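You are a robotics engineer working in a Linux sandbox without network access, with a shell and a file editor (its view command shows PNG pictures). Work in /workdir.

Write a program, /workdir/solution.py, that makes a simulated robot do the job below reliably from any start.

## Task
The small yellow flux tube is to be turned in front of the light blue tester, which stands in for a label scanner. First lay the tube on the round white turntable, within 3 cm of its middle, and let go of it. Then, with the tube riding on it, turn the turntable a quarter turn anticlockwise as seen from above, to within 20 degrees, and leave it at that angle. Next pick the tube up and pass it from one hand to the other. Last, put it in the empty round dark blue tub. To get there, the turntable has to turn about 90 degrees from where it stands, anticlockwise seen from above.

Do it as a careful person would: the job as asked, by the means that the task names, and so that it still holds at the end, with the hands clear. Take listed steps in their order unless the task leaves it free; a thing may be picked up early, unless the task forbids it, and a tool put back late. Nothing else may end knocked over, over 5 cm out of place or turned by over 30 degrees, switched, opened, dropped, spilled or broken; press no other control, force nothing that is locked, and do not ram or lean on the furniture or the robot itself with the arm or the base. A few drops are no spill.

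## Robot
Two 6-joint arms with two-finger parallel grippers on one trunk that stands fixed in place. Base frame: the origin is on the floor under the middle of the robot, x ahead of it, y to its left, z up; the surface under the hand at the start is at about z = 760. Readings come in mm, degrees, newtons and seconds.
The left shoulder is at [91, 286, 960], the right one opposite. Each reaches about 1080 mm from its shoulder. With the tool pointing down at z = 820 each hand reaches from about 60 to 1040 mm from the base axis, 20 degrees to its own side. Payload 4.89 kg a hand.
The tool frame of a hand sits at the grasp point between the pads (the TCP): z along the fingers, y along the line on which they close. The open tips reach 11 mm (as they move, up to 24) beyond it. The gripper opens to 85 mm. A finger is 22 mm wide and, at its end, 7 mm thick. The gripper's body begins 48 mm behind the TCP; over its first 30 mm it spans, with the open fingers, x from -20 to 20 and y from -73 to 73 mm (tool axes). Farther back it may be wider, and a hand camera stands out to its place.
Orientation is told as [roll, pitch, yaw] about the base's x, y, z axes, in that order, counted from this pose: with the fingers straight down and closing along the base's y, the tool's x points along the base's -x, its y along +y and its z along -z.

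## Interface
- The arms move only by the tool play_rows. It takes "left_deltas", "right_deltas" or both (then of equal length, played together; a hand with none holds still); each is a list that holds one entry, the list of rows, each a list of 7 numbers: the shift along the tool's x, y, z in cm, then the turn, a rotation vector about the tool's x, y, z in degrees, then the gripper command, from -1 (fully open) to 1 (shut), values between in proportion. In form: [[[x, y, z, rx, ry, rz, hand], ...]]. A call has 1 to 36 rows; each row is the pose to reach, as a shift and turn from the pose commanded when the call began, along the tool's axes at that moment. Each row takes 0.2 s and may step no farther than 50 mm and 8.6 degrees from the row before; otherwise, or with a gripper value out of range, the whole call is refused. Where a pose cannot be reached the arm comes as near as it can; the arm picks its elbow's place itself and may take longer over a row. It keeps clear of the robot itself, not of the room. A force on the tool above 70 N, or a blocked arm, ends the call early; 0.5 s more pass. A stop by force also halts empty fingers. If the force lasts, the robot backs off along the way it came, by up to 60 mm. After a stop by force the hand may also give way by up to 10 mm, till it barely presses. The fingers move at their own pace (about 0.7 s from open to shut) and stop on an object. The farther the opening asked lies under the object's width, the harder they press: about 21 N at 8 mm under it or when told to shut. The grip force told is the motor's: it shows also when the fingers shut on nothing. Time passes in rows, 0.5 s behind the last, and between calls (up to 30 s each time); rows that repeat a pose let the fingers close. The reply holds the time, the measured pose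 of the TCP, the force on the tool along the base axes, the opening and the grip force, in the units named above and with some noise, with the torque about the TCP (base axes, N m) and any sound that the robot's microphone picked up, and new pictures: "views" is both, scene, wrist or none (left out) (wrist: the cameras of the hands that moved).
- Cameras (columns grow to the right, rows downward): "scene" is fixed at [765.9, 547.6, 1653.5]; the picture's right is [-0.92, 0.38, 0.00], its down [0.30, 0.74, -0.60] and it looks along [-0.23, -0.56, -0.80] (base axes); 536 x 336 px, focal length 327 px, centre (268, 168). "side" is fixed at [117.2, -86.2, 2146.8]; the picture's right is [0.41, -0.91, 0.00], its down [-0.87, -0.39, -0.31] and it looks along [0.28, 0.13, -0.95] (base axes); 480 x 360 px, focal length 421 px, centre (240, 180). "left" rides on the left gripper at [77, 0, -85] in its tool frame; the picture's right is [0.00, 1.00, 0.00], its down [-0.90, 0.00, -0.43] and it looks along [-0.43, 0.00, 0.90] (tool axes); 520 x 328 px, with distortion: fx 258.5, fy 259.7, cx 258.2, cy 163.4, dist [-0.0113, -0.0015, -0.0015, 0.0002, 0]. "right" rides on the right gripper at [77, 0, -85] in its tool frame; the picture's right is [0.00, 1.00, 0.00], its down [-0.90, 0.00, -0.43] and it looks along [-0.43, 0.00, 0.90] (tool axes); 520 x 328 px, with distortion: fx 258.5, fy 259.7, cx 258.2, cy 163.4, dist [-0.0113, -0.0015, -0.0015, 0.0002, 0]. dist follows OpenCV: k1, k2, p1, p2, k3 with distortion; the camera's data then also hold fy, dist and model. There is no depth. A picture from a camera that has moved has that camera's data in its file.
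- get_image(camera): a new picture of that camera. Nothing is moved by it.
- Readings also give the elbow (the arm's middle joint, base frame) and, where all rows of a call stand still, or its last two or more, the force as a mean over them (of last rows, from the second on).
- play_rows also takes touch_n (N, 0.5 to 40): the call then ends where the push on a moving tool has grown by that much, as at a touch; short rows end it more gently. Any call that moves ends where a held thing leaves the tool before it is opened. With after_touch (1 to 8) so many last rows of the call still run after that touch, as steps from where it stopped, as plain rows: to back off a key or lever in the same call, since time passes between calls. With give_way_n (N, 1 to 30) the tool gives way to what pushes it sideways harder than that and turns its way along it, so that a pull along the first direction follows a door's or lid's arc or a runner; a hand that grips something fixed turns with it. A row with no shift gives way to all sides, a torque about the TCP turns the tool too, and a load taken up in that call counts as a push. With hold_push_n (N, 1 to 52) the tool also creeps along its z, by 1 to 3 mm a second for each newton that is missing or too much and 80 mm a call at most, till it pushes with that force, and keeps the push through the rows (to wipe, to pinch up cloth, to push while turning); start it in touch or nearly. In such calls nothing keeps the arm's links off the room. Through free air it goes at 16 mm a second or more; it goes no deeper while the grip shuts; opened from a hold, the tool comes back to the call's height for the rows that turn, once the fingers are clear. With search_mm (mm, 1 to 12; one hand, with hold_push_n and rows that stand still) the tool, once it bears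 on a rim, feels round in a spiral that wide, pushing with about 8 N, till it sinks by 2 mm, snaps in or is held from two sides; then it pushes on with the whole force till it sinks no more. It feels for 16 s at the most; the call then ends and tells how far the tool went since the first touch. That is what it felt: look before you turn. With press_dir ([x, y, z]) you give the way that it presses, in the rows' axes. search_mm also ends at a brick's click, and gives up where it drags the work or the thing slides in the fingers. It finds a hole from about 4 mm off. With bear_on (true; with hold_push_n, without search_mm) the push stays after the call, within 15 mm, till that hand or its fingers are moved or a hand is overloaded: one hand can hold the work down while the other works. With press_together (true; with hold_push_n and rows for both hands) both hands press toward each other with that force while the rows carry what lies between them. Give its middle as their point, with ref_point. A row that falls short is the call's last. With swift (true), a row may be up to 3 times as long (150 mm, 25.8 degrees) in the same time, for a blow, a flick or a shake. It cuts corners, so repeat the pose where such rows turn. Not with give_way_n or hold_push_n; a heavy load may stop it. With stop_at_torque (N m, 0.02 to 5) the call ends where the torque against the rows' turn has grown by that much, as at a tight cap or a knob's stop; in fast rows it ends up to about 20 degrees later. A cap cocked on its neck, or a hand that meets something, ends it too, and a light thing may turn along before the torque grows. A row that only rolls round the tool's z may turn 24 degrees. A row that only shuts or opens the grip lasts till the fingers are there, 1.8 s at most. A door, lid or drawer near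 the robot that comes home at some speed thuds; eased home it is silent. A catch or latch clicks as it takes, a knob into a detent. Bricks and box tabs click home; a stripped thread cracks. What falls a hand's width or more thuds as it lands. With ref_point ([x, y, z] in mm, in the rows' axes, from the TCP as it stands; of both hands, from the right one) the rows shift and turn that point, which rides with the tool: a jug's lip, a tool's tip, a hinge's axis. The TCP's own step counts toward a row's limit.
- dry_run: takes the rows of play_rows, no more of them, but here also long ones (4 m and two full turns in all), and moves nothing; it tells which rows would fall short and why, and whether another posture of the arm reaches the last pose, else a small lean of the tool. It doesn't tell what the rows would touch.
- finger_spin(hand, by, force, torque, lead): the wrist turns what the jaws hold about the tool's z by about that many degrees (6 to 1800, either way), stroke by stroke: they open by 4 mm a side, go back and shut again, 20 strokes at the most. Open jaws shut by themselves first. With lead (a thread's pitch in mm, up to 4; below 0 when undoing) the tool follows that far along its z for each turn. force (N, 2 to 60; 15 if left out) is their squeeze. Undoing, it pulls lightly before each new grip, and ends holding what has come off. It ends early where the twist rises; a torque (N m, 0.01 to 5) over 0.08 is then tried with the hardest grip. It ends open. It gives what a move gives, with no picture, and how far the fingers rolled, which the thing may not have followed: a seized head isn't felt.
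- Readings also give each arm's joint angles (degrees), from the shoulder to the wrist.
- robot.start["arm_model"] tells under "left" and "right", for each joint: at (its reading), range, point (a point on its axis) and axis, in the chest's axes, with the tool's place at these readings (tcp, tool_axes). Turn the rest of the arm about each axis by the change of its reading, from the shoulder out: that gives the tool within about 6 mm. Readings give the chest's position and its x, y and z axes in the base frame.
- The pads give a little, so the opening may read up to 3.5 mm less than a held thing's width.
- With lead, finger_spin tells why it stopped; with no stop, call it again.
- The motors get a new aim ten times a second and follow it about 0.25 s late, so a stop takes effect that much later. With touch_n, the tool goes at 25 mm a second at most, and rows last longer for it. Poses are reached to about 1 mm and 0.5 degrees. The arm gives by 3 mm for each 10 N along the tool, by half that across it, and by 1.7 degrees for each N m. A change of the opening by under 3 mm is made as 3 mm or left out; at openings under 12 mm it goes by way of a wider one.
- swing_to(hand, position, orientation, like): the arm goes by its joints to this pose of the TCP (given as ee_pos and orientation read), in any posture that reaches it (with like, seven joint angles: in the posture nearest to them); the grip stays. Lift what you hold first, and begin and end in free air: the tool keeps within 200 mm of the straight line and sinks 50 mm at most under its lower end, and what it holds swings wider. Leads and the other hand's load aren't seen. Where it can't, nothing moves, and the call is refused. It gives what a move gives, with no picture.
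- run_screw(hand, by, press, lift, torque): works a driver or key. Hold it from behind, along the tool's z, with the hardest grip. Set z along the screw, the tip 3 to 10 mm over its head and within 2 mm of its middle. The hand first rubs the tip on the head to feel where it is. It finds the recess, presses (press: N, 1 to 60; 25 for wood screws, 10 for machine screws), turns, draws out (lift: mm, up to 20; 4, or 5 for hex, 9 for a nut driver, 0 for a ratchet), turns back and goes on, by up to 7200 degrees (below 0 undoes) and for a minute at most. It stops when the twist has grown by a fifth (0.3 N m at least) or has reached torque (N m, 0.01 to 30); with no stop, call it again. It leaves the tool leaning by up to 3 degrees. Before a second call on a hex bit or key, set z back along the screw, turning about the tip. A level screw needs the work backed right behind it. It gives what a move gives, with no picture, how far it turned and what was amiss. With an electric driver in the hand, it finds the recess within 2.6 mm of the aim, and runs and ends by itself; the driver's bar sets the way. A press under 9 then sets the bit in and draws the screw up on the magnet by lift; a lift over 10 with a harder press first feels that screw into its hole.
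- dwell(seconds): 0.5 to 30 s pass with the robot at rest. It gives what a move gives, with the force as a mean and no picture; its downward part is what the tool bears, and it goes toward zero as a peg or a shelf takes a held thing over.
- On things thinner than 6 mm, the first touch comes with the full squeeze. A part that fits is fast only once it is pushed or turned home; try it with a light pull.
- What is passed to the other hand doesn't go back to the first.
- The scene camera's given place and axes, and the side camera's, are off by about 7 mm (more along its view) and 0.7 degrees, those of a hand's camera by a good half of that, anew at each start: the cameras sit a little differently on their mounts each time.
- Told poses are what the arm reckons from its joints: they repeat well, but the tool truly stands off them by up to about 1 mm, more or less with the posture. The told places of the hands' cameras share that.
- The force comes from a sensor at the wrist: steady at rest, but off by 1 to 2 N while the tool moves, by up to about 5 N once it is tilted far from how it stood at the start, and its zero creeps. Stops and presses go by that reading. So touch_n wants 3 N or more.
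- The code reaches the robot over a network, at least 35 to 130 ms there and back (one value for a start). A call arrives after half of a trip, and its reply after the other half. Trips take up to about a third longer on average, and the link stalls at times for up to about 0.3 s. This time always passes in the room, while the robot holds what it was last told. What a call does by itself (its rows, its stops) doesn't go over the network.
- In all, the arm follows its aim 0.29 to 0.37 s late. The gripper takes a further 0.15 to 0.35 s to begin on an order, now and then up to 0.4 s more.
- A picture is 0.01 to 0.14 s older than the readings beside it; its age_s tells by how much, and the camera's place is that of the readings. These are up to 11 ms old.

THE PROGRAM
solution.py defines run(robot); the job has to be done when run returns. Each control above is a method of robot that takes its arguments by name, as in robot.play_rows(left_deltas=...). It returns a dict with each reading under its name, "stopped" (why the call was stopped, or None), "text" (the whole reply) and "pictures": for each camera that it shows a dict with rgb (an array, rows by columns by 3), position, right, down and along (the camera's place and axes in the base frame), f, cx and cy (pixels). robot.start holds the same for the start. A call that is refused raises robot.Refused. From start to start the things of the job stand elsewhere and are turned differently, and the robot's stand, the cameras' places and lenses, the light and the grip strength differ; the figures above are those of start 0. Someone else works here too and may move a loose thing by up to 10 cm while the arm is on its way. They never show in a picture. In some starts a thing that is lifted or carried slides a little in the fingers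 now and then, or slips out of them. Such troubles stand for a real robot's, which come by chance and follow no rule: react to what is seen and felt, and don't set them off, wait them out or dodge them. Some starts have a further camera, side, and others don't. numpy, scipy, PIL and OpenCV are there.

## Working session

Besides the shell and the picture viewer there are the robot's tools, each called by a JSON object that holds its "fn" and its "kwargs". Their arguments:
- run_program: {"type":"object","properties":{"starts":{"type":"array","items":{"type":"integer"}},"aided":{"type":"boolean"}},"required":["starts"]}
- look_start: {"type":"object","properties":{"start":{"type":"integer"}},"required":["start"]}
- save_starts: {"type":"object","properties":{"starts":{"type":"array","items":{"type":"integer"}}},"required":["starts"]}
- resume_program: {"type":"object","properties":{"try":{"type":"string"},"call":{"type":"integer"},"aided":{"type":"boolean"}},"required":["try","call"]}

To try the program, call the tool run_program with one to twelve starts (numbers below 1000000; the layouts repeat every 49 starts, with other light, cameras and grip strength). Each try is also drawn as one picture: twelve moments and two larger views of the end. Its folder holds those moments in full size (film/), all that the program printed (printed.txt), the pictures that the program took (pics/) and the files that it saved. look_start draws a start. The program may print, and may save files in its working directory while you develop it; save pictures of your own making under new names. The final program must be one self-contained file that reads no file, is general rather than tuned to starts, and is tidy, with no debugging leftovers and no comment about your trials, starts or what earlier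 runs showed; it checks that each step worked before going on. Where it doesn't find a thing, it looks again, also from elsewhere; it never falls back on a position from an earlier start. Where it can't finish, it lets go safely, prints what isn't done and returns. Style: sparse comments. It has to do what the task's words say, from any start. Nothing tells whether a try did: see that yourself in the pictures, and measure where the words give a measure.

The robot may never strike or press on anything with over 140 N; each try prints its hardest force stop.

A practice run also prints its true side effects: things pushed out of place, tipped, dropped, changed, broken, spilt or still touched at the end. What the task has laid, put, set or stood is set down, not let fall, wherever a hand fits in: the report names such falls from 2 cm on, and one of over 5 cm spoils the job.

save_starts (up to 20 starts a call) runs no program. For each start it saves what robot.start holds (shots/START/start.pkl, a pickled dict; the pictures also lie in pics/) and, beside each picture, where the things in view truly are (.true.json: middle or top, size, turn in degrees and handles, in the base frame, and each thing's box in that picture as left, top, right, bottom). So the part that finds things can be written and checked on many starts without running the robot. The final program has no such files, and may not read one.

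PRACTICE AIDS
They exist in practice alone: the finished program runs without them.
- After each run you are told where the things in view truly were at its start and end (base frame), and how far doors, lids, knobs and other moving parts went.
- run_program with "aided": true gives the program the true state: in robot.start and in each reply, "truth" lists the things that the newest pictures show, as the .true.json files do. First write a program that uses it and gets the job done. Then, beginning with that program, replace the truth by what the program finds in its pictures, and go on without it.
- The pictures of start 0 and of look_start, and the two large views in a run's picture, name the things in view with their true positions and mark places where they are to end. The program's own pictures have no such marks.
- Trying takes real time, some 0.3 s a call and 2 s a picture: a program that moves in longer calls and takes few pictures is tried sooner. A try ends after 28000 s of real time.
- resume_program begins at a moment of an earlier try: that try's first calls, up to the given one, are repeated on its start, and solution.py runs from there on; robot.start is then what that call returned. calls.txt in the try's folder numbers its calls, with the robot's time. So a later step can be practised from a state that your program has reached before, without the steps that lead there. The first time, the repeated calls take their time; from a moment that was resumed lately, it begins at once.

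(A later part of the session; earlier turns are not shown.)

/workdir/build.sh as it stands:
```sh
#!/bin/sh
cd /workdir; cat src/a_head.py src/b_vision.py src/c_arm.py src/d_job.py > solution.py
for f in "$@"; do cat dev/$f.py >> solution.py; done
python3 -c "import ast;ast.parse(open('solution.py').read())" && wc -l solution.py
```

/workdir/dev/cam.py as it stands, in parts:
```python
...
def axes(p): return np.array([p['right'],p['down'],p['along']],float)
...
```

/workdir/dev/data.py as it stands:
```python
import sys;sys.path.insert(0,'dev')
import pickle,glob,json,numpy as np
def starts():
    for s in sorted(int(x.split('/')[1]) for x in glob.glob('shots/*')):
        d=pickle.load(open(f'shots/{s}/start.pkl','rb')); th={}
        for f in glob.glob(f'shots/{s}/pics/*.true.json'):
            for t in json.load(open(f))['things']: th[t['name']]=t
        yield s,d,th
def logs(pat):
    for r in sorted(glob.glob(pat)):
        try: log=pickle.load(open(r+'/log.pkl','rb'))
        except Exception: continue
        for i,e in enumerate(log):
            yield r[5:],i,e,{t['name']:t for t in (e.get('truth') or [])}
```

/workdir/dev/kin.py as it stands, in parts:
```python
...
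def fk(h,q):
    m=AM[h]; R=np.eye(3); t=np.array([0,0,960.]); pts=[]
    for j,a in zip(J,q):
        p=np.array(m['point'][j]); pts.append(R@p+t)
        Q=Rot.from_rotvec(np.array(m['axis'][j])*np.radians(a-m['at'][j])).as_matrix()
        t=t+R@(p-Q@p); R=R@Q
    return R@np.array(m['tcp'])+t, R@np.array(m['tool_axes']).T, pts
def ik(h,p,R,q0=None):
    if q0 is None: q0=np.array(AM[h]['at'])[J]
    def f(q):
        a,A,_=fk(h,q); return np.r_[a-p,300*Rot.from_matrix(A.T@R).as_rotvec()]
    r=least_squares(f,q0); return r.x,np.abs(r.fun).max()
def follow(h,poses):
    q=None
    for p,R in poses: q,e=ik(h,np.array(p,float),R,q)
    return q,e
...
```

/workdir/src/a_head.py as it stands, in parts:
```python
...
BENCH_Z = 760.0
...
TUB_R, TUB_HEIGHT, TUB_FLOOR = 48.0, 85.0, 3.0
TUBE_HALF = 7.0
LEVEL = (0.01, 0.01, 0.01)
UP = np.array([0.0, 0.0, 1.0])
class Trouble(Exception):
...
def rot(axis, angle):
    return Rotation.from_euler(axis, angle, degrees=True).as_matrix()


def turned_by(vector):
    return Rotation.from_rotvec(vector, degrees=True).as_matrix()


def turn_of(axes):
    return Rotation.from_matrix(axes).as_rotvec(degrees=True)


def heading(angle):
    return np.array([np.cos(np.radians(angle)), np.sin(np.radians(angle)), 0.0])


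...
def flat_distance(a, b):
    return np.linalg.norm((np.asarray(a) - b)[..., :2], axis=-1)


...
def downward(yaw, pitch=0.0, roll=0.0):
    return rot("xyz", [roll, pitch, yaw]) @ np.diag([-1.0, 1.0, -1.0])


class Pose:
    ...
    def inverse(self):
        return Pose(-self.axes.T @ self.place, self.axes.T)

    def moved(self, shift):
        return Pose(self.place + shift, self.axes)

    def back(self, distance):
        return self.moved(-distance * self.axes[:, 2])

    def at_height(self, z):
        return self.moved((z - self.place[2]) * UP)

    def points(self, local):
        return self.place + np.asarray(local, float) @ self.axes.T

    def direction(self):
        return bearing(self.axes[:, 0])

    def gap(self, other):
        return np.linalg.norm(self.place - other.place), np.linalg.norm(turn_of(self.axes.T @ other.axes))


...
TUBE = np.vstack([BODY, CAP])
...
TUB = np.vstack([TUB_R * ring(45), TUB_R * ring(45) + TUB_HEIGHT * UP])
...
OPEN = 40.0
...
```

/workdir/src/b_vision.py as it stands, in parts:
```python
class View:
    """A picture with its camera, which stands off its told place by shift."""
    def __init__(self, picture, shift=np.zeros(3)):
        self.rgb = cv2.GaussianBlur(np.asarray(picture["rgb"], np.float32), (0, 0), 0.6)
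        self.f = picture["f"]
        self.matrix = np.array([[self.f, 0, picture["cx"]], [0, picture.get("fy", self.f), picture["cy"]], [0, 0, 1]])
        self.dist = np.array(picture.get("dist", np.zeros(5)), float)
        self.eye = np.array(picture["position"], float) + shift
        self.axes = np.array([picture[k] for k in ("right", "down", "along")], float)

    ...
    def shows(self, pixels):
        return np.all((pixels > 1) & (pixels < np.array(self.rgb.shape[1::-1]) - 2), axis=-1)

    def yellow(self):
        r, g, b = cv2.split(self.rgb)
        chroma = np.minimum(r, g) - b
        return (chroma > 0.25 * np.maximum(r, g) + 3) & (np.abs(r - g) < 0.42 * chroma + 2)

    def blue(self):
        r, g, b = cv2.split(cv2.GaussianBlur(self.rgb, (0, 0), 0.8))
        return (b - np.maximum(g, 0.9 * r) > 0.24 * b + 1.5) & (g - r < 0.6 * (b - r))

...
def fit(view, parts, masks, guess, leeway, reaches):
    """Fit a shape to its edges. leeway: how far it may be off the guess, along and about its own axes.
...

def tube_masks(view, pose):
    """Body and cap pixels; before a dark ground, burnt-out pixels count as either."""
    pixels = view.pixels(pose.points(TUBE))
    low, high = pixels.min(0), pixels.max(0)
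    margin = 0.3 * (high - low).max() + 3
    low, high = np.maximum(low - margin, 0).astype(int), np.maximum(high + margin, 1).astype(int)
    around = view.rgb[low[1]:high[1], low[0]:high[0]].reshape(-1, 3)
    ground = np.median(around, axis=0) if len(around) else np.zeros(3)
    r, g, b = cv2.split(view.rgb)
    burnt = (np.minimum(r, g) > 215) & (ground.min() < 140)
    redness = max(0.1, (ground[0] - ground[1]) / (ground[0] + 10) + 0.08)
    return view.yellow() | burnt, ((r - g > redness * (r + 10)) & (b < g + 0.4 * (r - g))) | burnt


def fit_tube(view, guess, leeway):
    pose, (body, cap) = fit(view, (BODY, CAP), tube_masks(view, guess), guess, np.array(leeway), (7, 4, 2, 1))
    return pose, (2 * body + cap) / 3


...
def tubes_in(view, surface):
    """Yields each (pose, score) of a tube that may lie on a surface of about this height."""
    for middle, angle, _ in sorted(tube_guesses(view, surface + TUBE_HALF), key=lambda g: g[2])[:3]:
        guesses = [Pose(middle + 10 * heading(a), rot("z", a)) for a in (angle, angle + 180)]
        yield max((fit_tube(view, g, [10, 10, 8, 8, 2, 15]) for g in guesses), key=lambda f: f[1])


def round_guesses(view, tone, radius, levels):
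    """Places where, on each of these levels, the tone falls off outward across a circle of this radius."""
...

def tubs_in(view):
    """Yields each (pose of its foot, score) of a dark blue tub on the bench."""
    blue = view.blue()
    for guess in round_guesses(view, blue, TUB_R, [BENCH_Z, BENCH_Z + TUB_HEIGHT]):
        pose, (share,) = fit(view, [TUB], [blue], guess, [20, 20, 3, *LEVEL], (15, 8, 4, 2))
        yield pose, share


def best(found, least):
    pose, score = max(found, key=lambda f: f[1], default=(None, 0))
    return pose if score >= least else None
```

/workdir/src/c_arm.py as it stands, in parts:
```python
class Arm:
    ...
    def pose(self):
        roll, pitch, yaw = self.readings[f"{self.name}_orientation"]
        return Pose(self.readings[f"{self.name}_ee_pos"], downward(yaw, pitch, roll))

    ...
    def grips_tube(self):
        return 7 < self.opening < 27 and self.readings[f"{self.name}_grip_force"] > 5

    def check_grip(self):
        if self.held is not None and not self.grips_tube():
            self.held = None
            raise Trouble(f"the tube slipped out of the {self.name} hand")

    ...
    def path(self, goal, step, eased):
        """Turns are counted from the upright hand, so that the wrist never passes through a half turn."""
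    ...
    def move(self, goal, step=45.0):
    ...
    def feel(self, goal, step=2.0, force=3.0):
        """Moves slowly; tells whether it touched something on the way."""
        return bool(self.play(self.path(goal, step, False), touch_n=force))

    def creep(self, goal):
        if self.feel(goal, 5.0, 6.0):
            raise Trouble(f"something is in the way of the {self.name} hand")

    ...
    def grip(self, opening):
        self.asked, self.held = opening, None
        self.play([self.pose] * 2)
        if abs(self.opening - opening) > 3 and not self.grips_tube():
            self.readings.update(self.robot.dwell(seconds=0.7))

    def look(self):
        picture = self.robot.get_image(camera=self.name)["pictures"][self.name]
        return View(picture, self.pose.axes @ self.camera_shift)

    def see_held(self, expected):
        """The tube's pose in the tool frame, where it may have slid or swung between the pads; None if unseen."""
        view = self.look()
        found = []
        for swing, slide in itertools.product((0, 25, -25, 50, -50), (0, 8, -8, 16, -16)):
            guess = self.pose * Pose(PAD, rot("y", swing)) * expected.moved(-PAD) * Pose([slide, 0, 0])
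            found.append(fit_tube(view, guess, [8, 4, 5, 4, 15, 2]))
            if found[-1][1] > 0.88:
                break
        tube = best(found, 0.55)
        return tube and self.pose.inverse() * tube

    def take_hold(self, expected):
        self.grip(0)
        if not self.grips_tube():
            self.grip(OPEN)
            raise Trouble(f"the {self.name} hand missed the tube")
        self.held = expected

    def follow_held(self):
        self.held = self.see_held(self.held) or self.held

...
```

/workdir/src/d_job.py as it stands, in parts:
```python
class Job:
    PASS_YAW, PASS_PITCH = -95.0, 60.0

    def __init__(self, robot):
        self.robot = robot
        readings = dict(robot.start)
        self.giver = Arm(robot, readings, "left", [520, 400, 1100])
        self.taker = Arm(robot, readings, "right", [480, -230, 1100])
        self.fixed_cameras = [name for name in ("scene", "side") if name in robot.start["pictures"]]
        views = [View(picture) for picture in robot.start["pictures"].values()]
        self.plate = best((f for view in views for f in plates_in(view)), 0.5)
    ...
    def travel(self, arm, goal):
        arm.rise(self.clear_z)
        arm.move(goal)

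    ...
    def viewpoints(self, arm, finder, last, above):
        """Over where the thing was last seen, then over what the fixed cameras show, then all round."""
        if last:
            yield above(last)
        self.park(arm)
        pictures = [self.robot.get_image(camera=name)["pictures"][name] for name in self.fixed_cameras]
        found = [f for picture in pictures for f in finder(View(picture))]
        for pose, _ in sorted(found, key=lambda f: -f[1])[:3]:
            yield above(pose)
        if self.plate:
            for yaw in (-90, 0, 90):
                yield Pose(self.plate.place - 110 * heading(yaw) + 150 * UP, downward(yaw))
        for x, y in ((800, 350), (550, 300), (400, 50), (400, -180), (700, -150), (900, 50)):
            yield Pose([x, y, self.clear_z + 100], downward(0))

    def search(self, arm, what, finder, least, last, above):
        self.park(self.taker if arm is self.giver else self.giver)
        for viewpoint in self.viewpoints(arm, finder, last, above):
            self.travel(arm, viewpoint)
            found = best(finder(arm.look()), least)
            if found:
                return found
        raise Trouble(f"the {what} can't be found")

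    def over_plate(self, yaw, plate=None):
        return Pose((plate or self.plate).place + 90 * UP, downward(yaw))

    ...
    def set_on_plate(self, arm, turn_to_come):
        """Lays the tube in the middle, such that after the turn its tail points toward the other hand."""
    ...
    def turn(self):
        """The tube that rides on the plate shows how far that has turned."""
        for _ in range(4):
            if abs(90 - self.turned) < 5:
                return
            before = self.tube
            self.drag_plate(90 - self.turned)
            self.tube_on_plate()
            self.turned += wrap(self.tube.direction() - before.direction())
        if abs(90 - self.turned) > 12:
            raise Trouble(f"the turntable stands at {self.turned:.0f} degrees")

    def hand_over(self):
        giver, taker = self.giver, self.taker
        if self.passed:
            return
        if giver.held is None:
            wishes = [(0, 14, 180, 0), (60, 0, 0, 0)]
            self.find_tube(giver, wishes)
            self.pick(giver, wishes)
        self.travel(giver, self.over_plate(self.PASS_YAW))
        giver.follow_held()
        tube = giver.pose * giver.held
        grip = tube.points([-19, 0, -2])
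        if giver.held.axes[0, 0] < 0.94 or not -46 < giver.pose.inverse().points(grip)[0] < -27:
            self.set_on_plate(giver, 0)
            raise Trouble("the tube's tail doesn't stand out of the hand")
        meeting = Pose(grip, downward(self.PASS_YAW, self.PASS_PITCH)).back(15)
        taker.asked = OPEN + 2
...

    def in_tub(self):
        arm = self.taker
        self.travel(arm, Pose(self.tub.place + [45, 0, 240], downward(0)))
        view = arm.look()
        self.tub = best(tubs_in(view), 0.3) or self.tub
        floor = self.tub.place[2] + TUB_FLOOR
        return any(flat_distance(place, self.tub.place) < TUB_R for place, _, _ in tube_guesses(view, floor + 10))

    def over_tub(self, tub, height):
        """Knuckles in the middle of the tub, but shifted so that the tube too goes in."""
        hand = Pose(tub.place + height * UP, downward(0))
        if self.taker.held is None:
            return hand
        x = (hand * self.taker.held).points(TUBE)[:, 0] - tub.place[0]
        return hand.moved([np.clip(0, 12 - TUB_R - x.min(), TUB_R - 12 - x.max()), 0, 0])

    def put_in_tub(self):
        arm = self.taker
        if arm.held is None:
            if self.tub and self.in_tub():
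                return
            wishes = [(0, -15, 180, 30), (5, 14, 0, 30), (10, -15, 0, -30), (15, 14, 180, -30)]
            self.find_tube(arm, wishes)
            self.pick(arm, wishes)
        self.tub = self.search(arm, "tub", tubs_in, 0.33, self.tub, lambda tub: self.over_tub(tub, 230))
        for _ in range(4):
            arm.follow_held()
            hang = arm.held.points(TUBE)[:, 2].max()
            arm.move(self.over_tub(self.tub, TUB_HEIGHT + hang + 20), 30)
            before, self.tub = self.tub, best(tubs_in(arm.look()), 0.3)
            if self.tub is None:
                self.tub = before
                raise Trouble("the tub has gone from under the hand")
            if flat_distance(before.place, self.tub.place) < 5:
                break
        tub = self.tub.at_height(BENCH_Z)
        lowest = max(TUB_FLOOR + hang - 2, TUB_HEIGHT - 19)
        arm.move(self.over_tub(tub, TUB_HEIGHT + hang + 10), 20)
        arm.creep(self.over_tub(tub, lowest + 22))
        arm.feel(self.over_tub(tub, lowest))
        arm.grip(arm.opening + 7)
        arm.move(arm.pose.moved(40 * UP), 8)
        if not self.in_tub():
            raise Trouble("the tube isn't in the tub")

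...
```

View /workdir/dev/v1.png

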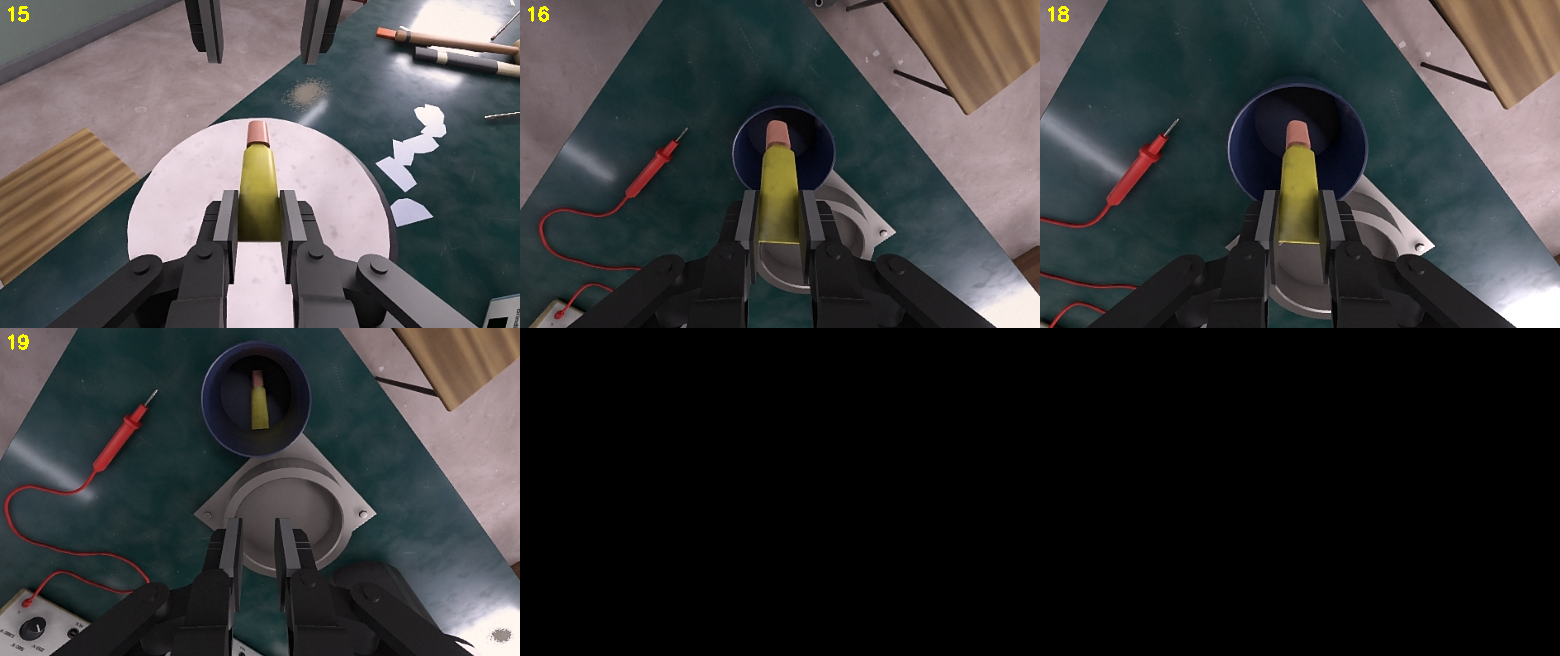

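View /workdir/dev/v.png

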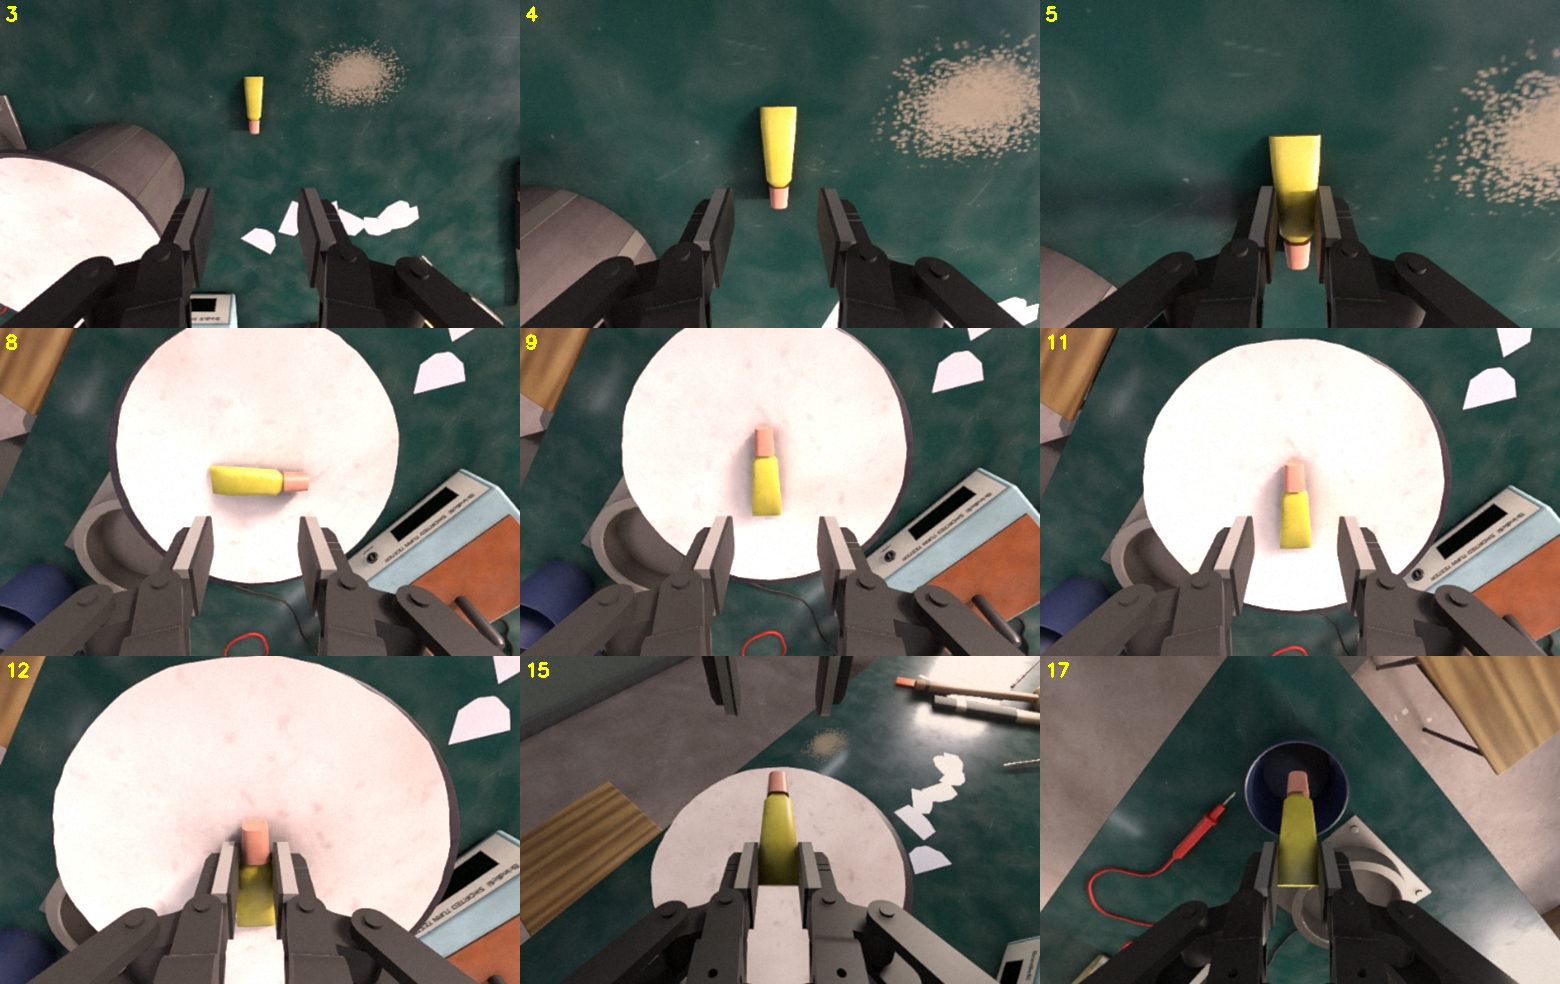

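```bash
cd /workdir && for r in runs/009* runs/010*; do echo -n "${r:5} L: "; grep -E '^(move|feel|grip) left' $r/out.txt | grep -oE 'op=(1|2)[0-9]\.[0-9] g=[1-9][0-9]' | cut -c4-7 | uniq | tr '\n' ' '; echo -n " R: ";  grep -E '^(move|feel|grip) right' $r/out.txt | grep -oE 'op=[0-9.]+ g=[1-9][0-9]' | sed 's/op=//; s/ g=/\//' | uniq -w4 | tr '\n' ' '; echo; done
python3 - <<'E'
import sys;sys.path.insert(0,'dev')
from data import *
exec(open('src/a_head.py').read()+open('src/b_vision.py').read())
e=pickle.load(open('runs/010_start53/log.pkl','rb'))[19]; v=View(e['pic'])
print([g.place for g in round_guesses(v,v.blue(),TUB_R,[760,845])])
a=np.hstack([np.clip(v.rgb[:170,170:350,::-1]*2,0,255),np.dstack([v.blue()[:170,170:350]*255]*3)]).astype(np.uint8)
print(v.rgb[70,198:225].round().tolist())
cv2.imwrite('dev/v.png',cv2.resize(a,None,fx=3,fy=3,interpolation=0))
E
```

```text
009_start4 L: 19.1 16.8  R: 21.4/27 
009_start5 L: 18.6 17.1  R: 21.3/42 
010_start49 L: 18.9 16.8  R: 21.6/42 
010_start50 L: 18.7 17.3  R: 21.6/38 
010_start51 L: 18.9 16.7  R: 21.7/29 
010_start52 L: 18.8 17.2  R: 21.6/27 
010_start53 L: 18.7 17.3  R: 21.6/22 20.2/23 19.4/23 8.6/23 
010_start54 L: 18.8 16.7  R: 21.7/36 
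010_start55 L: 18.6 16.7  R: 21.3/38 20.9/38 20.5/38 
010_start56 L: 18.8 16.8  R: 21.2/29 
010_start57 L: 18.8 17.2  R: 21.6/20 
010_start58 L: 18.7 16.9  R: 21.2/29 21.6/29 
010_start59 L: 18.7 17.3  R: 21.1/37 
010_start60 L: 18.5 18.9 17.0  R: 21.5/26 
[array([ 410., -100.,  760.]), array([ 440., -115.,  760.]), array([ 445., -160.,  760.])]
[[23.0, 36.0, 39.0], [24.0, 34.0, 42.0], [35.0, 41.0, 55.0], [70.0, 73.0, 94.0], [68.0, 72.0, 96.0], [37.0, 41.0, 67.0], [31.0, 36.0, 62.0], [32.0, 37.0, 64.0], [31.0, 36.0, 62.0], [28.0, 33.0, 58.0], [26.0, 31.0, 54.0], [23.0, 26.0, 47.0], [20.0, 23.0, 41.0], [20.0, 22.0, 39.0], [19.0, 21.0, 37.0], [18.0, 19.0, 36.0], [18.0, 19.0, 35.0], [18.0, 19.0, 34.0], [17.0, 18.0, 32.0], [16.0, 17.0, 30.0], [14.0, 15.0, 28.0], [12.0, 13.0, 26.0], [13.0, 15.0, 26.0], [23.0, 25.0, 35.0], [24.0, 26.0, 35.0], [25.0, 26.0, 35.0], [25.0, 26.0, 35.0]]
```

View /workdir/dev/v.png

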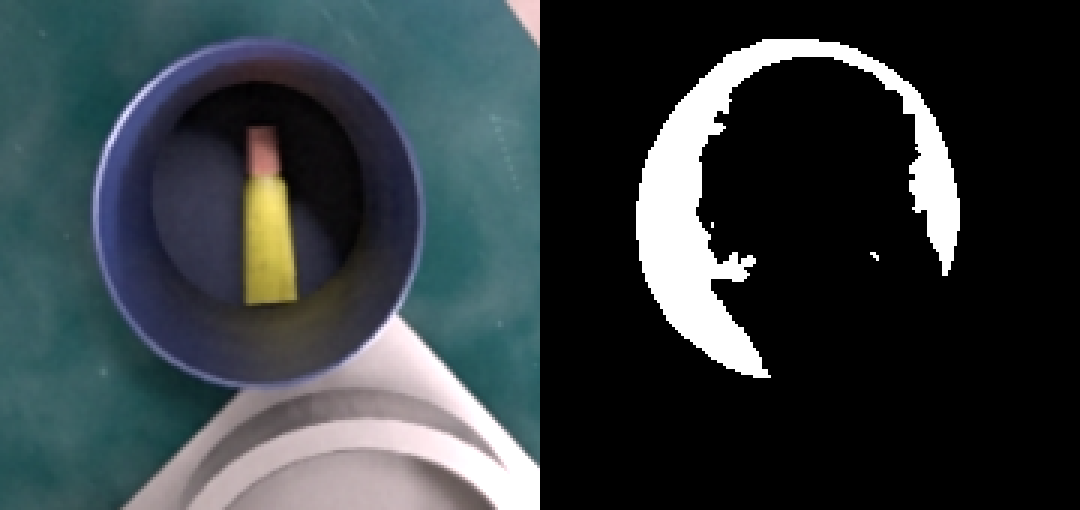

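```bash
cd /workdir && cp solution.py dev/last_full.py && cat src/a_head.py src/b_vision.py src/c_arm.py > solution.py && cat >> solution.py <<'E'
def run(robot):
    rd = dict(robot.start); a = Arm(robot, rd, "right", [480,-230,1100]); a.asked = 0
    def show(t):
        r = robot.get_image(camera="right"); x = next((x for x in r["truth"] if "flux" in x["name"]), None)
        print(t, rd["time"], a.opening, x and (a.pose.inverse().points(x["centre"]).round(1), x["yaw"], x["tilt"]))
    show("start")
    for k in range(4):
        rd.update(robot.dwell(seconds=5)); show("rest")
    p = a.pose
    for k in range(5):
        a.move(p.back(150)); show("out"); a.move(p); show("in")
E
```

```text
(no output)
```

{"fn": "resume_program", "kwargs": {"try": "010_start53", "call": 58, "aided": true}}

```text
start 53: the program ran to its end; ended at 164 s after 29 calls; force stops 0; side effects: flux tube is still touched; picture: runs/011_start53/film.png
truly, at the start (base frame, mm): yellow flux tube middle [810.0, 375.0, 767.0], turned -45.0 degrees; turntable plate top [757.0, 92.0, 912.0], turned -135.0 degrees; turntable middle [757.0, 92.0, 906.0], turned to 0.0 degrees (shut 0.0, open 360.0); dark blue tub middle [424.0, -92.0, 803.0], turned 146.0 degrees; red test probe middle [467.0, -254.0, 769.0], turned 135.0 degrees; unwound stator core middle [757.0, 92.0, 825.0], turned -135.0 degrees
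truly, at the end (base frame, mm): yellow flux tube middle [753.0, 84.0, 965.0], turned 92.0 degrees; turntable plate top [757.0, 92.0, 912.0], turned -46.0 degrees; turntable middle [757.0, 92.0, 906.0], turned to 88.9 degrees (shut 0.0, open 360.0); dark blue tub middle [424.0, -92.0, 803.0], turned 146.0 degrees; unwound stator core middle [757.0, 92.0, 825.0], turned -135.0 degrees; phase insulation paper middle [972.0, 142.0, 760.0], its own corners [[979.0, 163.0, 760.0], [945.0, 122.0, 760.0], [945.0, 122.0, 760.0], [1002.0, 132.0, 760.0]], 100% lying open; earth lead middle [764.0, -217.0, 766.0]; phase insulation paper middle [979.0, 207.0, 760.0], its own corners [[979.0, 238.0, 760.0], [952.0, 227.0, 760.0], [978.0, 173.0, 760.0], [999.0, 205.0, 760.0]], 100% lying open; coil tester middle [1004.0, -127.0, 828.0], turned -135.0 degrees; phase insulation paper middle [1003.0, 243.0, 760.0], its own corners [[998.0, 272.0, 760.0], [982.0, 221.0, 761.0], [1006.0, 218.0, 760.0], [1023.0, 244.0, 761.0]], 100% lying open; phase insulation paper middle [1043.0, 259.0, 760.0], its own corners [[1067.0, 283.0, 760.0], [1013.0, 267.0, 760.0], [1037.0, 240.0, 760.0], [1071.0, 252.0, 760.0]], 100% lying open
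truly, parts that move: turntable turns from 0 (shut) to 360 (open) degrees: 0 at the start, -0.1 to 88.9 on the way, 88.9 at the end; test voltage dial turns from 0 (shut) to 100 (open) degrees: 0 at the start, 0 to 0 on the way, 0 at the end; coil tester power key slides from 0 (shut) to 2 (open) mm: -0 at the start, -0 to -0 on the way, -0 at the end; coil tester test key slides from 0 (shut) to 2 (open) mm: -0 at the start, -0 to -0 on the way, -0 at the end; insulation tester power key slides from 0 (shut) to 2 (open) mm: -0 at the start, -0 to -0 on the way, -0 at the end; high voltage key slides from 0 (shut) to 2 (open) mm: -0 at the start, -0 to -0 on the way, -0 at the end
start 118.8 21.6 (array([13.1, -0.3, 35.3]), 86.0, 3)
rest 124.5 21.6 (array([13.1, -0.3, 35.3]), 86.0, 3)
rest 130.3 21.6 (array([13.1, -0.3, 35.3]), 86.0, 3)
rest 136.0 21.6 (array([13.1, -0.3, 35.3]), 86.0, 3)
rest 141.7 21.6 (array([13.1, -0.3, 35.3]), 86.0, 3)
out 143.7 21.6 (array([12. , -0.1, 35.3]), 86.0, 3)
in 145.8 21.2 (array([12.1, -0.1, 35.5]), 86.0, 10)
out 147.8 20.9 (array([11.6, -0. , 35.4]), 87.0, 14)
in 150.1 20.5 (array([12.1, -0.3, 35.2]), 88.0, 18)
out 152.4 19.4 (array([12.2,  0.6, 34.4]), 88.0, 22)
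in 154.7 19.4 (array([12.3,  0.7, 34.6]), 88.0, 22)
out 156.9 6.8 (array([-1.7,  3.3, 43.8]), 88.0, 88)
in 159.2 6.8 (array([-1.6,  2.5, 43.6]), 88.0, 88)
out 161.3 6.8 (array([-2.6,  1.3, 44.3]), 92.0, 89)
in 163.5 6.8 (array([-1.7,  1.1, 44.5]), 92.0, 89)
```

```bash
cd /workdir && cat > dev/t_pass.py <<'E'
import sys;sys.path.insert(0,'dev')
from kin import *
exec(open('src/a_head.py').read())
np.set_printoptions(suppress=True)
def path(a,b,n=14):
    U=downward(0); ra,rb=turn_of(a.axes@U),turn_of(b.axes@U)
    return [(a.place+k*(b.place-a.place),turned_by(ra+k*(rb-ra))@U) for k in np.linspace(0,1,n)]
rest=Pose([480,-230,1100],downward(0))
for tt in ([721,127],[827,57]):
  for yaw,tilt in ((-95,25),(-110,25)):
    G=Pose([*tt,1002],downward(yaw,-tilt)); T=G*Pose([-14,0,18.5])*Pose([0,0,0],np.diag([1.,-1,-1]))
    ql,el=follow('left',path(Pose([520,400,1100],downward(0)),G))
    for roll in (90,-90):
      for off in (25,-25):
        A=T.axes@rot('z',off)@rot('y',90)@rot('z',roll)
        M=Pose(T.points([-9,0,-2]),A).back(23)
        q=None;Q=[]
        for p,R in path(rest,M.back(150))+path(M.back(150),M,4): q,e=ik('right',p,R,q); Q.append(q)
        Q=np.array(Q)
        print(tt,yaw,roll,off,'turn',np.linalg.norm(turn_of(A@downward(0))).round(),'q',q.round(),'j5',Q[:,4].min().round(),Q[:,4].max().round(),'capx',(A.T@T.axes[:,0])[0].round(1),'camdir',A[:,0].round(1),'wz',[int(p[2]) for p in fk('right',q)[2][3:]],round(e,1))
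    print('  left',ql.round())
E
python3 dev/t_pass.py
```

```text
[721, 127] -95 90 25 turn 68.0 q [ 12.  50.  55.  81.  25. -15.] j5 25.0 90.0 capx -0.4 camdir [-0.9 -0.3  0.2] wz [1135, 1135, 1056] 0.0
[721, 127] -95 90 -25 turn 70.0 q [ 18.  40.  95. 197.  54.  61.] j5 45.0 90.0 capx 0.4 camdir [-0.9  0.5 -0.2] wz [1006, 1006, 1056] 0.0
[721, 127] -95 -90 25 turn 171.0 q [ 12.  50.  55.  81.  25. 165.] j5 25.0 90.0 capx 0.4 camdir [ 0.9  0.3 -0.2] wz [1135, 1135, 1056] 0.0
[721, 127] -95 -90 -25 turn 163.0 q [  18.   40.   95.  197.   54. -119.] j5 45.0 98.0 capx -0.4 camdir [ 0.9 -0.5  0.2] wz [1006, 1006, 1056] 0.0
  left [  5.  29.  77. 106.  65. -90.]
[721, 127] -110 90 25 turn 68.0 q [ 12.  42.  78. 131.  23.  22.] j5 23.0 90.0 capx -0.4 camdir [-1.  -0.   0.2] wz [1076, 1076, 1056] 0.0
[721, 127] -110 90 -25 turn 75.0 q [ 24.  39.  98. 204.  72.  71.] j5 63.0 90.0 capx 0.4 camdir [-0.7  0.7 -0.2] wz [1003, 1003, 1056] 0.0
[721, 127] -110 -90 25 turn 177.0 q [  12.   42.   78.  131.   23. -158.] j5 23.0 90.0 capx 0.4 camdir [ 1.   0.  -0.2] wz [1076, 1076, 1056] 0.0
[721, 127] -110 -90 -25 turn 150.0 q [  24.   39.   98.  204.   72. -109.] j5 67.0 104.0 capx -0.4 camdir [ 0.7 -0.7  0.2] wz [1003, 1003, 1056] 0.0
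  left [   5.   33.   70.   96.   66. -106.]
[827, 57] -95 90 25 turn 68.0 q [  6.  73.   8.  46.  28. -27.] j5 28.0 90.0 capx -0.4 camdir [-0.9 -0.3  0.2] wz [1151, 1151, 1056] 0.0
[827, 57] -95 90 -25 turn 70.0 q [  9.  46.  83. 187.  46.  56.] j5 38.0 90.0 capx 0.4 camdir [-0.9  0.5 -0.2] wz [1009, 1009, 1056] 0.0
[827, 57] -95 -90 25 turn 171.0 q [  6.  80.  -8.  38.  28. 153.] j5 28.0 90.0 capx 0.4 camdir [ 0.9  0.3 -0.2] wz [1151, 1151, 1056] 0.0
[827, 57] -95 -90 -25 turn 163.0 q [   9.   46.   83.  187.   46. -124.] j5 38.0 97.0 capx -0.4 camdir [ 0.9 -0.5  0.2] wz [1009, 1009, 1056] 0.0
  left [  9.  48.  46.  96.  65. -85.]
[827, 57] -110 90 25 turn 68.0 q [  5.  51.  57. 103.  23.   6.] j5 23.0 90.0 capx -0.4 camdir [-1.  -0.   0.2] wz [1103, 1103, 1056] 0.0
[827, 57] -110 90 -25 turn 75.0 q [ 14.  44.  88. 197.  64.  67.] j5 56.0 90.0 capx 0.4 camdir [-0.7  0.7 -0.2] wz [1004, 1004, 1056] 0.0
[827, 57] -110 -90 25 turn 177.0 q [   5.   51.   57.  103.   23. -174.] j5 23.0 90.0 capx 0.4 camdir [ 1.   0.  -0.2] wz [1103, 1103, 1056] 0.0
[827, 57] -110 -90 -25 turn 150.0 q [  14.   44.   88.  197.   64. -113.] j5 57.0 102.0 capx -0.4 camdir [ 0.7 -0.7  0.2] wz [1004, 1004, 1056] 0.0
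  left [   9.   54.   33.   82.   65. -102.]
```

```bash
cd /workdir && python3 - <<'E'
s=open('src/b_vision.py').read()
a=s.index('def tube_masks'); b=s.index('def fit_tube')
s=s[:a]+'''def tube_masks(view, pose):
    """Body and cap pixels; before a dark ground, burnt-out pixels count as either."""
    pixels = view.pixels(pose.points(TUBE))
    margin = 0.3 * np.ptp(pixels, axis=0).max() + 3
    low, high = np.clip([pixels.min(0) - margin, pixels.max(0) + margin], 0, np.subtract(view.size, 1)).astype(int)
    around = np.s_[low[1]:high[1] + 1, low[0]:high[0] + 1]
    r, g, b = cv2.split(view.rgb)
    burnt = (np.minimum(r, g) > 215) & (np.median(view.rgb[around].min(2)) < 140)
    pink = (r - g) / (r + 10) * (b < g + 0.4 * (r - g))
    least = max(0.1, np.median(pink[around]) + 0.08, min(0.6 * np.percentile(pink[around], 99), 0.18))
    return view.yellow() | burnt, (pink > least) | burnt


'''+s[b:]
s=s.replace('''        self.f = picture["f"]
''','''        self.size, self.f = self.rgb.shape[1::-1], picture["f"]
''').replace("np.array(self.rgb.shape[1::-1]) - 2","np.subtract(self.size, 2)")
s=s.replace("> 0.24 * b + 1.5)","> 0.17 * b + 1.5)")
a=s.index('def tubs_in'); b=s.index('def best')
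s=s[:a]+'''def tubs_in(view):
    """Yields each (pose of its foot, score) of a dark blue tub on the bench."""
    blue, rim = view.blue(), BENCH_Z + TUB_HEIGHT
    for guess in round_guesses(view, blue, TUB_R, [rim]) + round_guesses(view, blue, TUB_R, [rim, BENCH_Z]):
        pose, (share,) = fit(view, [TUB], [blue], guess.at_height(BENCH_Z), [20, 20, 4, *LEVEL], (20, 10, 5, 2))
        yield pose, share


'''+s[b:]
open('src/b_vision.py','w').write(s)
E
cat > dev/t_scores.py <<'E'
import sys;sys.path.insert(0,'dev')
from data import *
exec(open('src/a_head.py').read()+open('src/b_vision.py').read())
from multiprocessing import Pool
def one(r):
    log=pickle.load(open(r+'/log.pkl','rb')); o=[]; u=[]
    for i,e in enumerate(log):
        st=e['state']; h=e['cam']
        if h not in('left','right'): continue
        v=View(e['pic']); p=st[h+'_ee_pos']
        if h=='left' and i>=3 and st['left_grip_force']<5:
            f=sorted([s for z in (760,912) for _,s in tubes_in(v,z)])[::-1]; o.append('%.2f'%f[0] if f else '-')
        if h=='right' and p[0]<600:
            f=sorted(tubs_in(v),key=lambda f:-f[1]); oth=[s for q,s in f if q.gap(f[0][0])[0]>8]
            u.append('%.2f/%.2f'%(f[0][1],max(oth,default=0)))
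    return r[5:]+' tube '+' '.join(o)+' tub '+' '.join(u)
print('\n'.join(Pool(2).map(one,sorted(glob.glob(sys.argv[1])))))
E
OMP_NUM_THREADS=1 python3 dev/t_scores.py 'runs/010*'; OMP_NUM_THREADS=1 python3 dev/t_fix.py | sed -n '/== tub /,$p' | sed 's/np.float64//g' | cut -c1-200
```

```text
010_start49 tube 1.00 1.00 1.00 0.99 1.00 1.00 tub 0.58/0.14 0.58/0.16 0.56/0.14 0.91/0.16
010_start50 tube 1.00 1.00 0.97 0.96 0.99 0.99 tub 0.66/0.14 0.59/0.16 0.48/0.13 0.98/0.17
010_start51 tube 1.00 1.00 1.00 1.00 1.00 0.99 tub 0.70/0.14 0.64/0.10 0.48/0.14 0.94/0.11
010_start52 tube 1.00 1.00 1.00 0.99 1.00 1.00 tub 0.59/0.16 0.58/0.17 0.57/0.16 0.91/0.12
010_start53 tube 1.00 1.00 0.99 1.00 1.00 0.99 tub 0.61/0.18 0.60/0.18 0.53/0.16 0.94/0.11
010_start54 tube 1.00 1.00 1.00 0.99 1.00 1.00 tub 0.67/0.14 0.64/0.14 0.54/0.13 0.89/0.14
010_start55 tube 1.00 1.00 1.00 1.00 1.00 1.00 tub 0.60/0.27 0.60/0.14 0.53/0.14 0.84/0.07
010_start56 tube 1.00 1.00 1.00 0.99 0.97 1.00 tub 0.59/0.16 0.67/0.13 0.57/0.12 0.90/0.18
010_start57 tube 1.00 1.00 0.97 0.96 0.97 0.89 tub 0.56/0.17 0.50/0.17 0.51/0.18 0.76/0.12
010_start58 tube 1.00 1.00 1.00 1.00 1.00 1.00 1.00 0.99 tub 0.49/0.17 0.49/0.16 0.56/0.14 0.86/0.13
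010_start59 tube 1.00 1.00 1.00 1.00 1.00 1.00 tub 0.69/0.13 0.74/0.12 0.56/0.13 0.92/0.14
010_start60 tube 1.00 1.00 1.00 0.99 0.99 1.00 tub 0.63/0.17 0.64/0.21 0.58/0.17 0.68/0.07
== tub time 1.8828582763671875
scene 48 score [0.59 0.66 0.89 0.98] err [11.5 10.8  2. ] [31. 28.  7.] mean [-5.6 -2.3 -2.5]
   bad [(17, (0.62), [294.0, -452.0, 759.0]), (43, (0.62), [391.0, -399.0, 760.0]), (18, (0.61), [356.0, -402.0, 760.0]), (1, (0.6), [373.0, -364.0, 760.0])]
side 49 score [0.3  0.58 0.74 0.99] err [6.8 6.2 1. ] [20. 14.  5.] mean [ 1.1 -2.  -1.9]
   bad [(35, (0.64), [324.0, -313.0, 761.0]), (29, (0.59), [860.0, -161.0, 762.0]), (29, (0.56), [859.0, -166.0, 762.0]), (36, (0.54), [560.0, 586.0, 760.0])]
left 5 score [0.12 0.13 0.18 0.29] err [4.1 8.  0.3] [ 9. 14.  1.] mean [-5.4 -5.  -0.4]
   bad [(29, (0.16), [753.0, -0.0, 760.0]), (32, (0.16), [933.0, 19.0, 760.0]), (32, (0.12), [1115.0, -58.0, 760.0]), (32, (0.11), [935.0, 20.0, 761.0])]
right 34 score [0.14 0.24 0.52 1.  ] err [4.6 3.5 3. ] [14.  9.  6.] mean [-0.3 -0.2  0.4]
   bad [(32, (0.16), [895.0, 140.0, 760.0]), (40, (0.11), [437.0, -50.0, 760.0]), (23, (0.1), [387.0, -171.0, 760.0]), (26, (0.1), [388.0, 72.0, 760.0])]
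wrong best []
== tube time 1.2529242038726807
scene 49 score [0.84 0.89 1.   1.  ] err [ 9.1 10.5  1.2] [24. 35. 10.] mean [ 0.2 -1.3  6.9]
   bad [(41, (0.67), [938.0, -328.0, 773.0]), (38, (0.6), [603.0, 321.0, 775.0]), (3, (0.6), [894.0, -425.0, 777.0]), (15, (0.58), [940.0, -411.0, 774.0])]
side 49 score [0.67 0.97 1.   1.  ] err [7.1 6.3 0.5] [16. 13.  9.] mean [-0.5  0.1  7.3]
   bad []
left 49 score [0.44 0.97 1.   1.  ] err [4.6 3.1 1.7] [18.  9. 11.] mean [-6.2  2.   6.2]
   bad []
right 31 score [0.47 0.52 0.8  1.  ] err [7.8 8.1 1.5] [31. 21. 11.] mean [-8.5 -6.   7.8]
   bad [(3, (0.39), [894.0, -467.0, 774.0])]
wrong best []
```

```bash
cd /workdir && python3 - <<'E'
s=open('src/b_vision.py').read()
s=s.replace("(g - r < 0.6 * (b - r))","(g - r < 0.5 * (b - r))")
open('src/b_vision.py','w').write(s)
s=open('src/c_arm.py').read()
s=s.replace("return 7 < self.opening < 27","return 2.5 < self.opening < 27")
s=s.replace("itertools.product((0, 25, -25, 50, -50), (0, 8, -8, 16, -16))","itertools.product((0, 30, -30), (0, 8, -8, 16, -16))").replace("> 0.88:","> 0.82:")
open('src/c_arm.py','w').write(s)
s=open('src/d_job.py').read()
s=s.replace("    PASS_YAW, PASS_PITCH = -95.0, 60.0\n","    PASS_YAW = -105.0\n")
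a=s.index("        self.travel(giver, self.over_plate(self.PASS_YAW))"); b=s.index("    def in_tub")
s=s[:a]+'''        self.travel(giver, Pose(self.over_plate(0).place, downward(self.PASS_YAW, -25)))
        giver.follow_held()
        tube = giver.pose * giver.held
        if giver.held.axes[0, 0] < 0.92 or giver.held.place[0] > -9:
            self.set_on_plate(giver, 0)
            raise Trouble("the tube's tail doesn't stand out of the hand")
        # The tail is taken by its flat faces: held by its edges, it rolls between the pads.
        meeting = (tube * Pose([-10, 0, -2], rot("zyz", [90, 90, -25]))).back(23)
        taker.asked = 34
        self.travel(taker, meeting.back(150))
        taker.move(meeting.back(45), 25)
        giver.check_grip()
        giver.follow_held()
        if (giver.pose * giver.held).gap(tube)[0] > 5:
            raise Trouble("the tube has slid in the hand")
        if taker.feel(meeting, 4, 5):
            raise Trouble("the hands touch")
        giver.check_grip()
        taker.take_hold(taker.pose.inverse() * giver.pose * giver.held)
        self.tube = Pose(tube.place, rot("z", tube.direction())).at_height(self.plate.place[2] + TUBE_HALF)
        giver.grip(OPEN + 5)
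        taker.check_grip()
        self.passed = True
        giver.move(giver.pose.moved(30 * UP - 50 * heading(self.PASS_YAW)), 25)

'''+s[b:]
a=s.index("        self.tub = self.search(arm, \"tub\""); b=s.index("        if not self.in_tub():\n            raise")
s=s[:a]+'''        self.tub = self.search(arm, "tub", tubs_in, 0.33, self.tub, lambda tub: self.over_tub(tub, 230))
        arm.follow_held()
        for _ in range(4):
            arm.move(self.over_tub(self.tub, TUB_HEIGHT + 90), 30)
            seen = best(tubs_in(arm.look()), 0.3)
            if seen is None:
                raise Trouble("the tub has gone from under the hand")
            before, self.tub = self.tub, seen
            if flat_distance(before.place, seen.place) < 5:
                break
        arm.creep(self.over_tub(self.tub, TUB_HEIGHT + 5))
        arm.feel(self.over_tub(self.tub, TUB_HEIGHT - 20))
        arm.grip(max(arm.opening + 7, 20))
        arm.move(arm.pose.moved(40 * UP), 8)
'''+s[b:]
s=s.replace("hand = Pose(tub.place + height * UP, downward(0))","hand = Pose(tub.place, downward(0)).at_height(BENCH_Z + height)")
s=s.replace('''        for viewpoint in self.viewpoints(arm, finder, last, above):
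            self.travel(arm, viewpoint)
''','''        for viewpoint in self.viewpoints(arm, finder, last, above):
            beyond = max(0, 1 - 900 / flat_distance(viewpoint.place, 0))
            self.travel(arm, viewpoint.moved(-beyond * viewpoint.place * [1, 1, 0]))
''')
s=s.replace("        found = [f for picture in pictures for f in finder(View(picture))]","        found = [f for picture in pictures for f in finder(View(picture)) if f[1] > 0.45]")
s=s.replace('''            if abs(90 - self.turned) < 5:''','''            if abs(90 - self.turned) < 7:''')
open('src/d_job.py','w').write(s)
import numpy as np
exec(open('src/a_head.py').read())
print(np.abs(rot("zyz",[90,90,-25])-rot('z',-25)@rot('y',90)@rot('z',90)).max())
E
./build.sh trace
```

```text
1.1102230246251565e-16
805 solution.py
```

{"fn": "run_program", "kwargs": {"starts": [53,55], "aided": true}}

```text
start 53: the program ran to its end; ended at 152 s after 75 calls; force stops 0; side effects: none; picture: runs/012_start53/film.png
truly, at the start (base frame, mm): yellow flux tube middle [810.0, 375.0, 767.0], turned -45.0 degrees; turntable plate top [757.0, 92.0, 912.0], turned -135.0 degrees; turntable middle [757.0, 92.0, 906.0], turned to 0.0 degrees (shut 0.0, open 360.0); dark blue tub middle [424.0, -92.0, 803.0], turned 146.0 degrees; red test probe middle [467.0, -254.0, 769.0], turned 135.0 degrees; unwound stator core middle [757.0, 92.0, 825.0], turned -135.0 degrees
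truly, at the end (base frame, mm): yellow flux tube middle [428.0, -91.0, 769.0], turned -178.0 degrees; turntable plate top [757.0, 92.0, 912.0], turned -46.0 degrees; turntable middle [757.0, 92.0, 906.0], turned to 88.9 degrees (shut 0.0, open 360.0); dark blue tub middle [425.0, -92.0, 803.0], turned 146.0 degrees; red test probe middle [467.0, -254.0, 769.0], turned 135.0 degrees; probe lead middle [648.0, -374.0, 764.0]; turntable base middle [757.0, 92.0, 895.0], turned -135.0 degrees; earth lead middle [764.0, -217.0, 766.0]; test voltage dial middle [757.0, -439.0, 820.0], turned to 0.0 degrees (shut 0.0, open 100.0)
truly, parts that move: turntable turns from 0 (shut) to 360 (open) degrees: 0 at the start, -0.1 to 88.9 on the way, 88.9 at the end; test voltage dial turns from 0 (shut) to 100 (open) degrees: 0 at the start, 0 to 0 on the way, 0 at the end; coil tester power key slides from 0 (shut) to 2 (open) mm: -0 at the start, -0 to -0 on the way, -0 at the end; coil tester test key slides from 0 (shut) to 2 (open) mm: -0 at the start, -0 to -0 on the way, -0 at the end
Done: the turntable was turned by 88 degrees and the tube is in the tub.

start 55: the program ran to its end; ended at 143 s after 71 calls; force stops 0; side effects: none; picture: runs/012_start55/film.png
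truly, at the start (base frame, mm): yellow flux tube middle [733.0, 337.0, 767.0], turned -45.0 degrees; turntable plate top [757.0, 92.0, 912.0], turned -135.0 degrees; turntable middle [757.0, 92.0, 906.0], turned to 0.0 degrees (shut 0.0, open 360.0); dark blue tub middle [360.0, -63.0, 803.0], turned 116.0 degrees; red test probe middle [467.0, -254.0, 769.0], turned 135.0 degrees
truly, at the end (base frame, mm): yellow flux tube middle [355.0, -69.0, 769.0], turned 174.0 degrees; turntable plate top [757.0, 92.0, 912.0], turned -49.0 degrees; turntable middle [757.0, 92.0, 906.0], turned to 86.3 degrees (shut 0.0, open 360.0); dark blue tub middle [360.0, -63.0, 803.0], turned 116.0 degrees; red test probe middle [467.0, -254.0, 769.0], turned 135.0 degrees; probe lead middle [648.0, -374.0, 764.0]; earth lead middle [764.0, -217.0, 766.0]; turntable base middle [757.0, 92.0, 895.0], turned -135.0 degrees; test voltage dial middle [757.0, -439.0, 820.0], turned to 0.0 degrees (shut 0.0, open 100.0)
truly, parts that move: turntable turns from 0 (shut) to 360 (open) degrees: 0 at the start, -0.2 to 86.3 on the way, 86.3 at the end; test voltage dial turns from 0 (shut) to 100 (open) degrees: 0 at the start, 0 to 0 on the way, 0 at the end; coil tester power key slides from 0 (shut) to 2 (open) mm: -0 at the start, -0 to -0 on the way, -0 at the end; coil tester test key slides from 0 (shut) to 2 (open) mm: -0 at the start, -0 to -0 on the way, -0 at the end
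Done: the turntable was turned by 86 degrees and the tube is in the tub.
```

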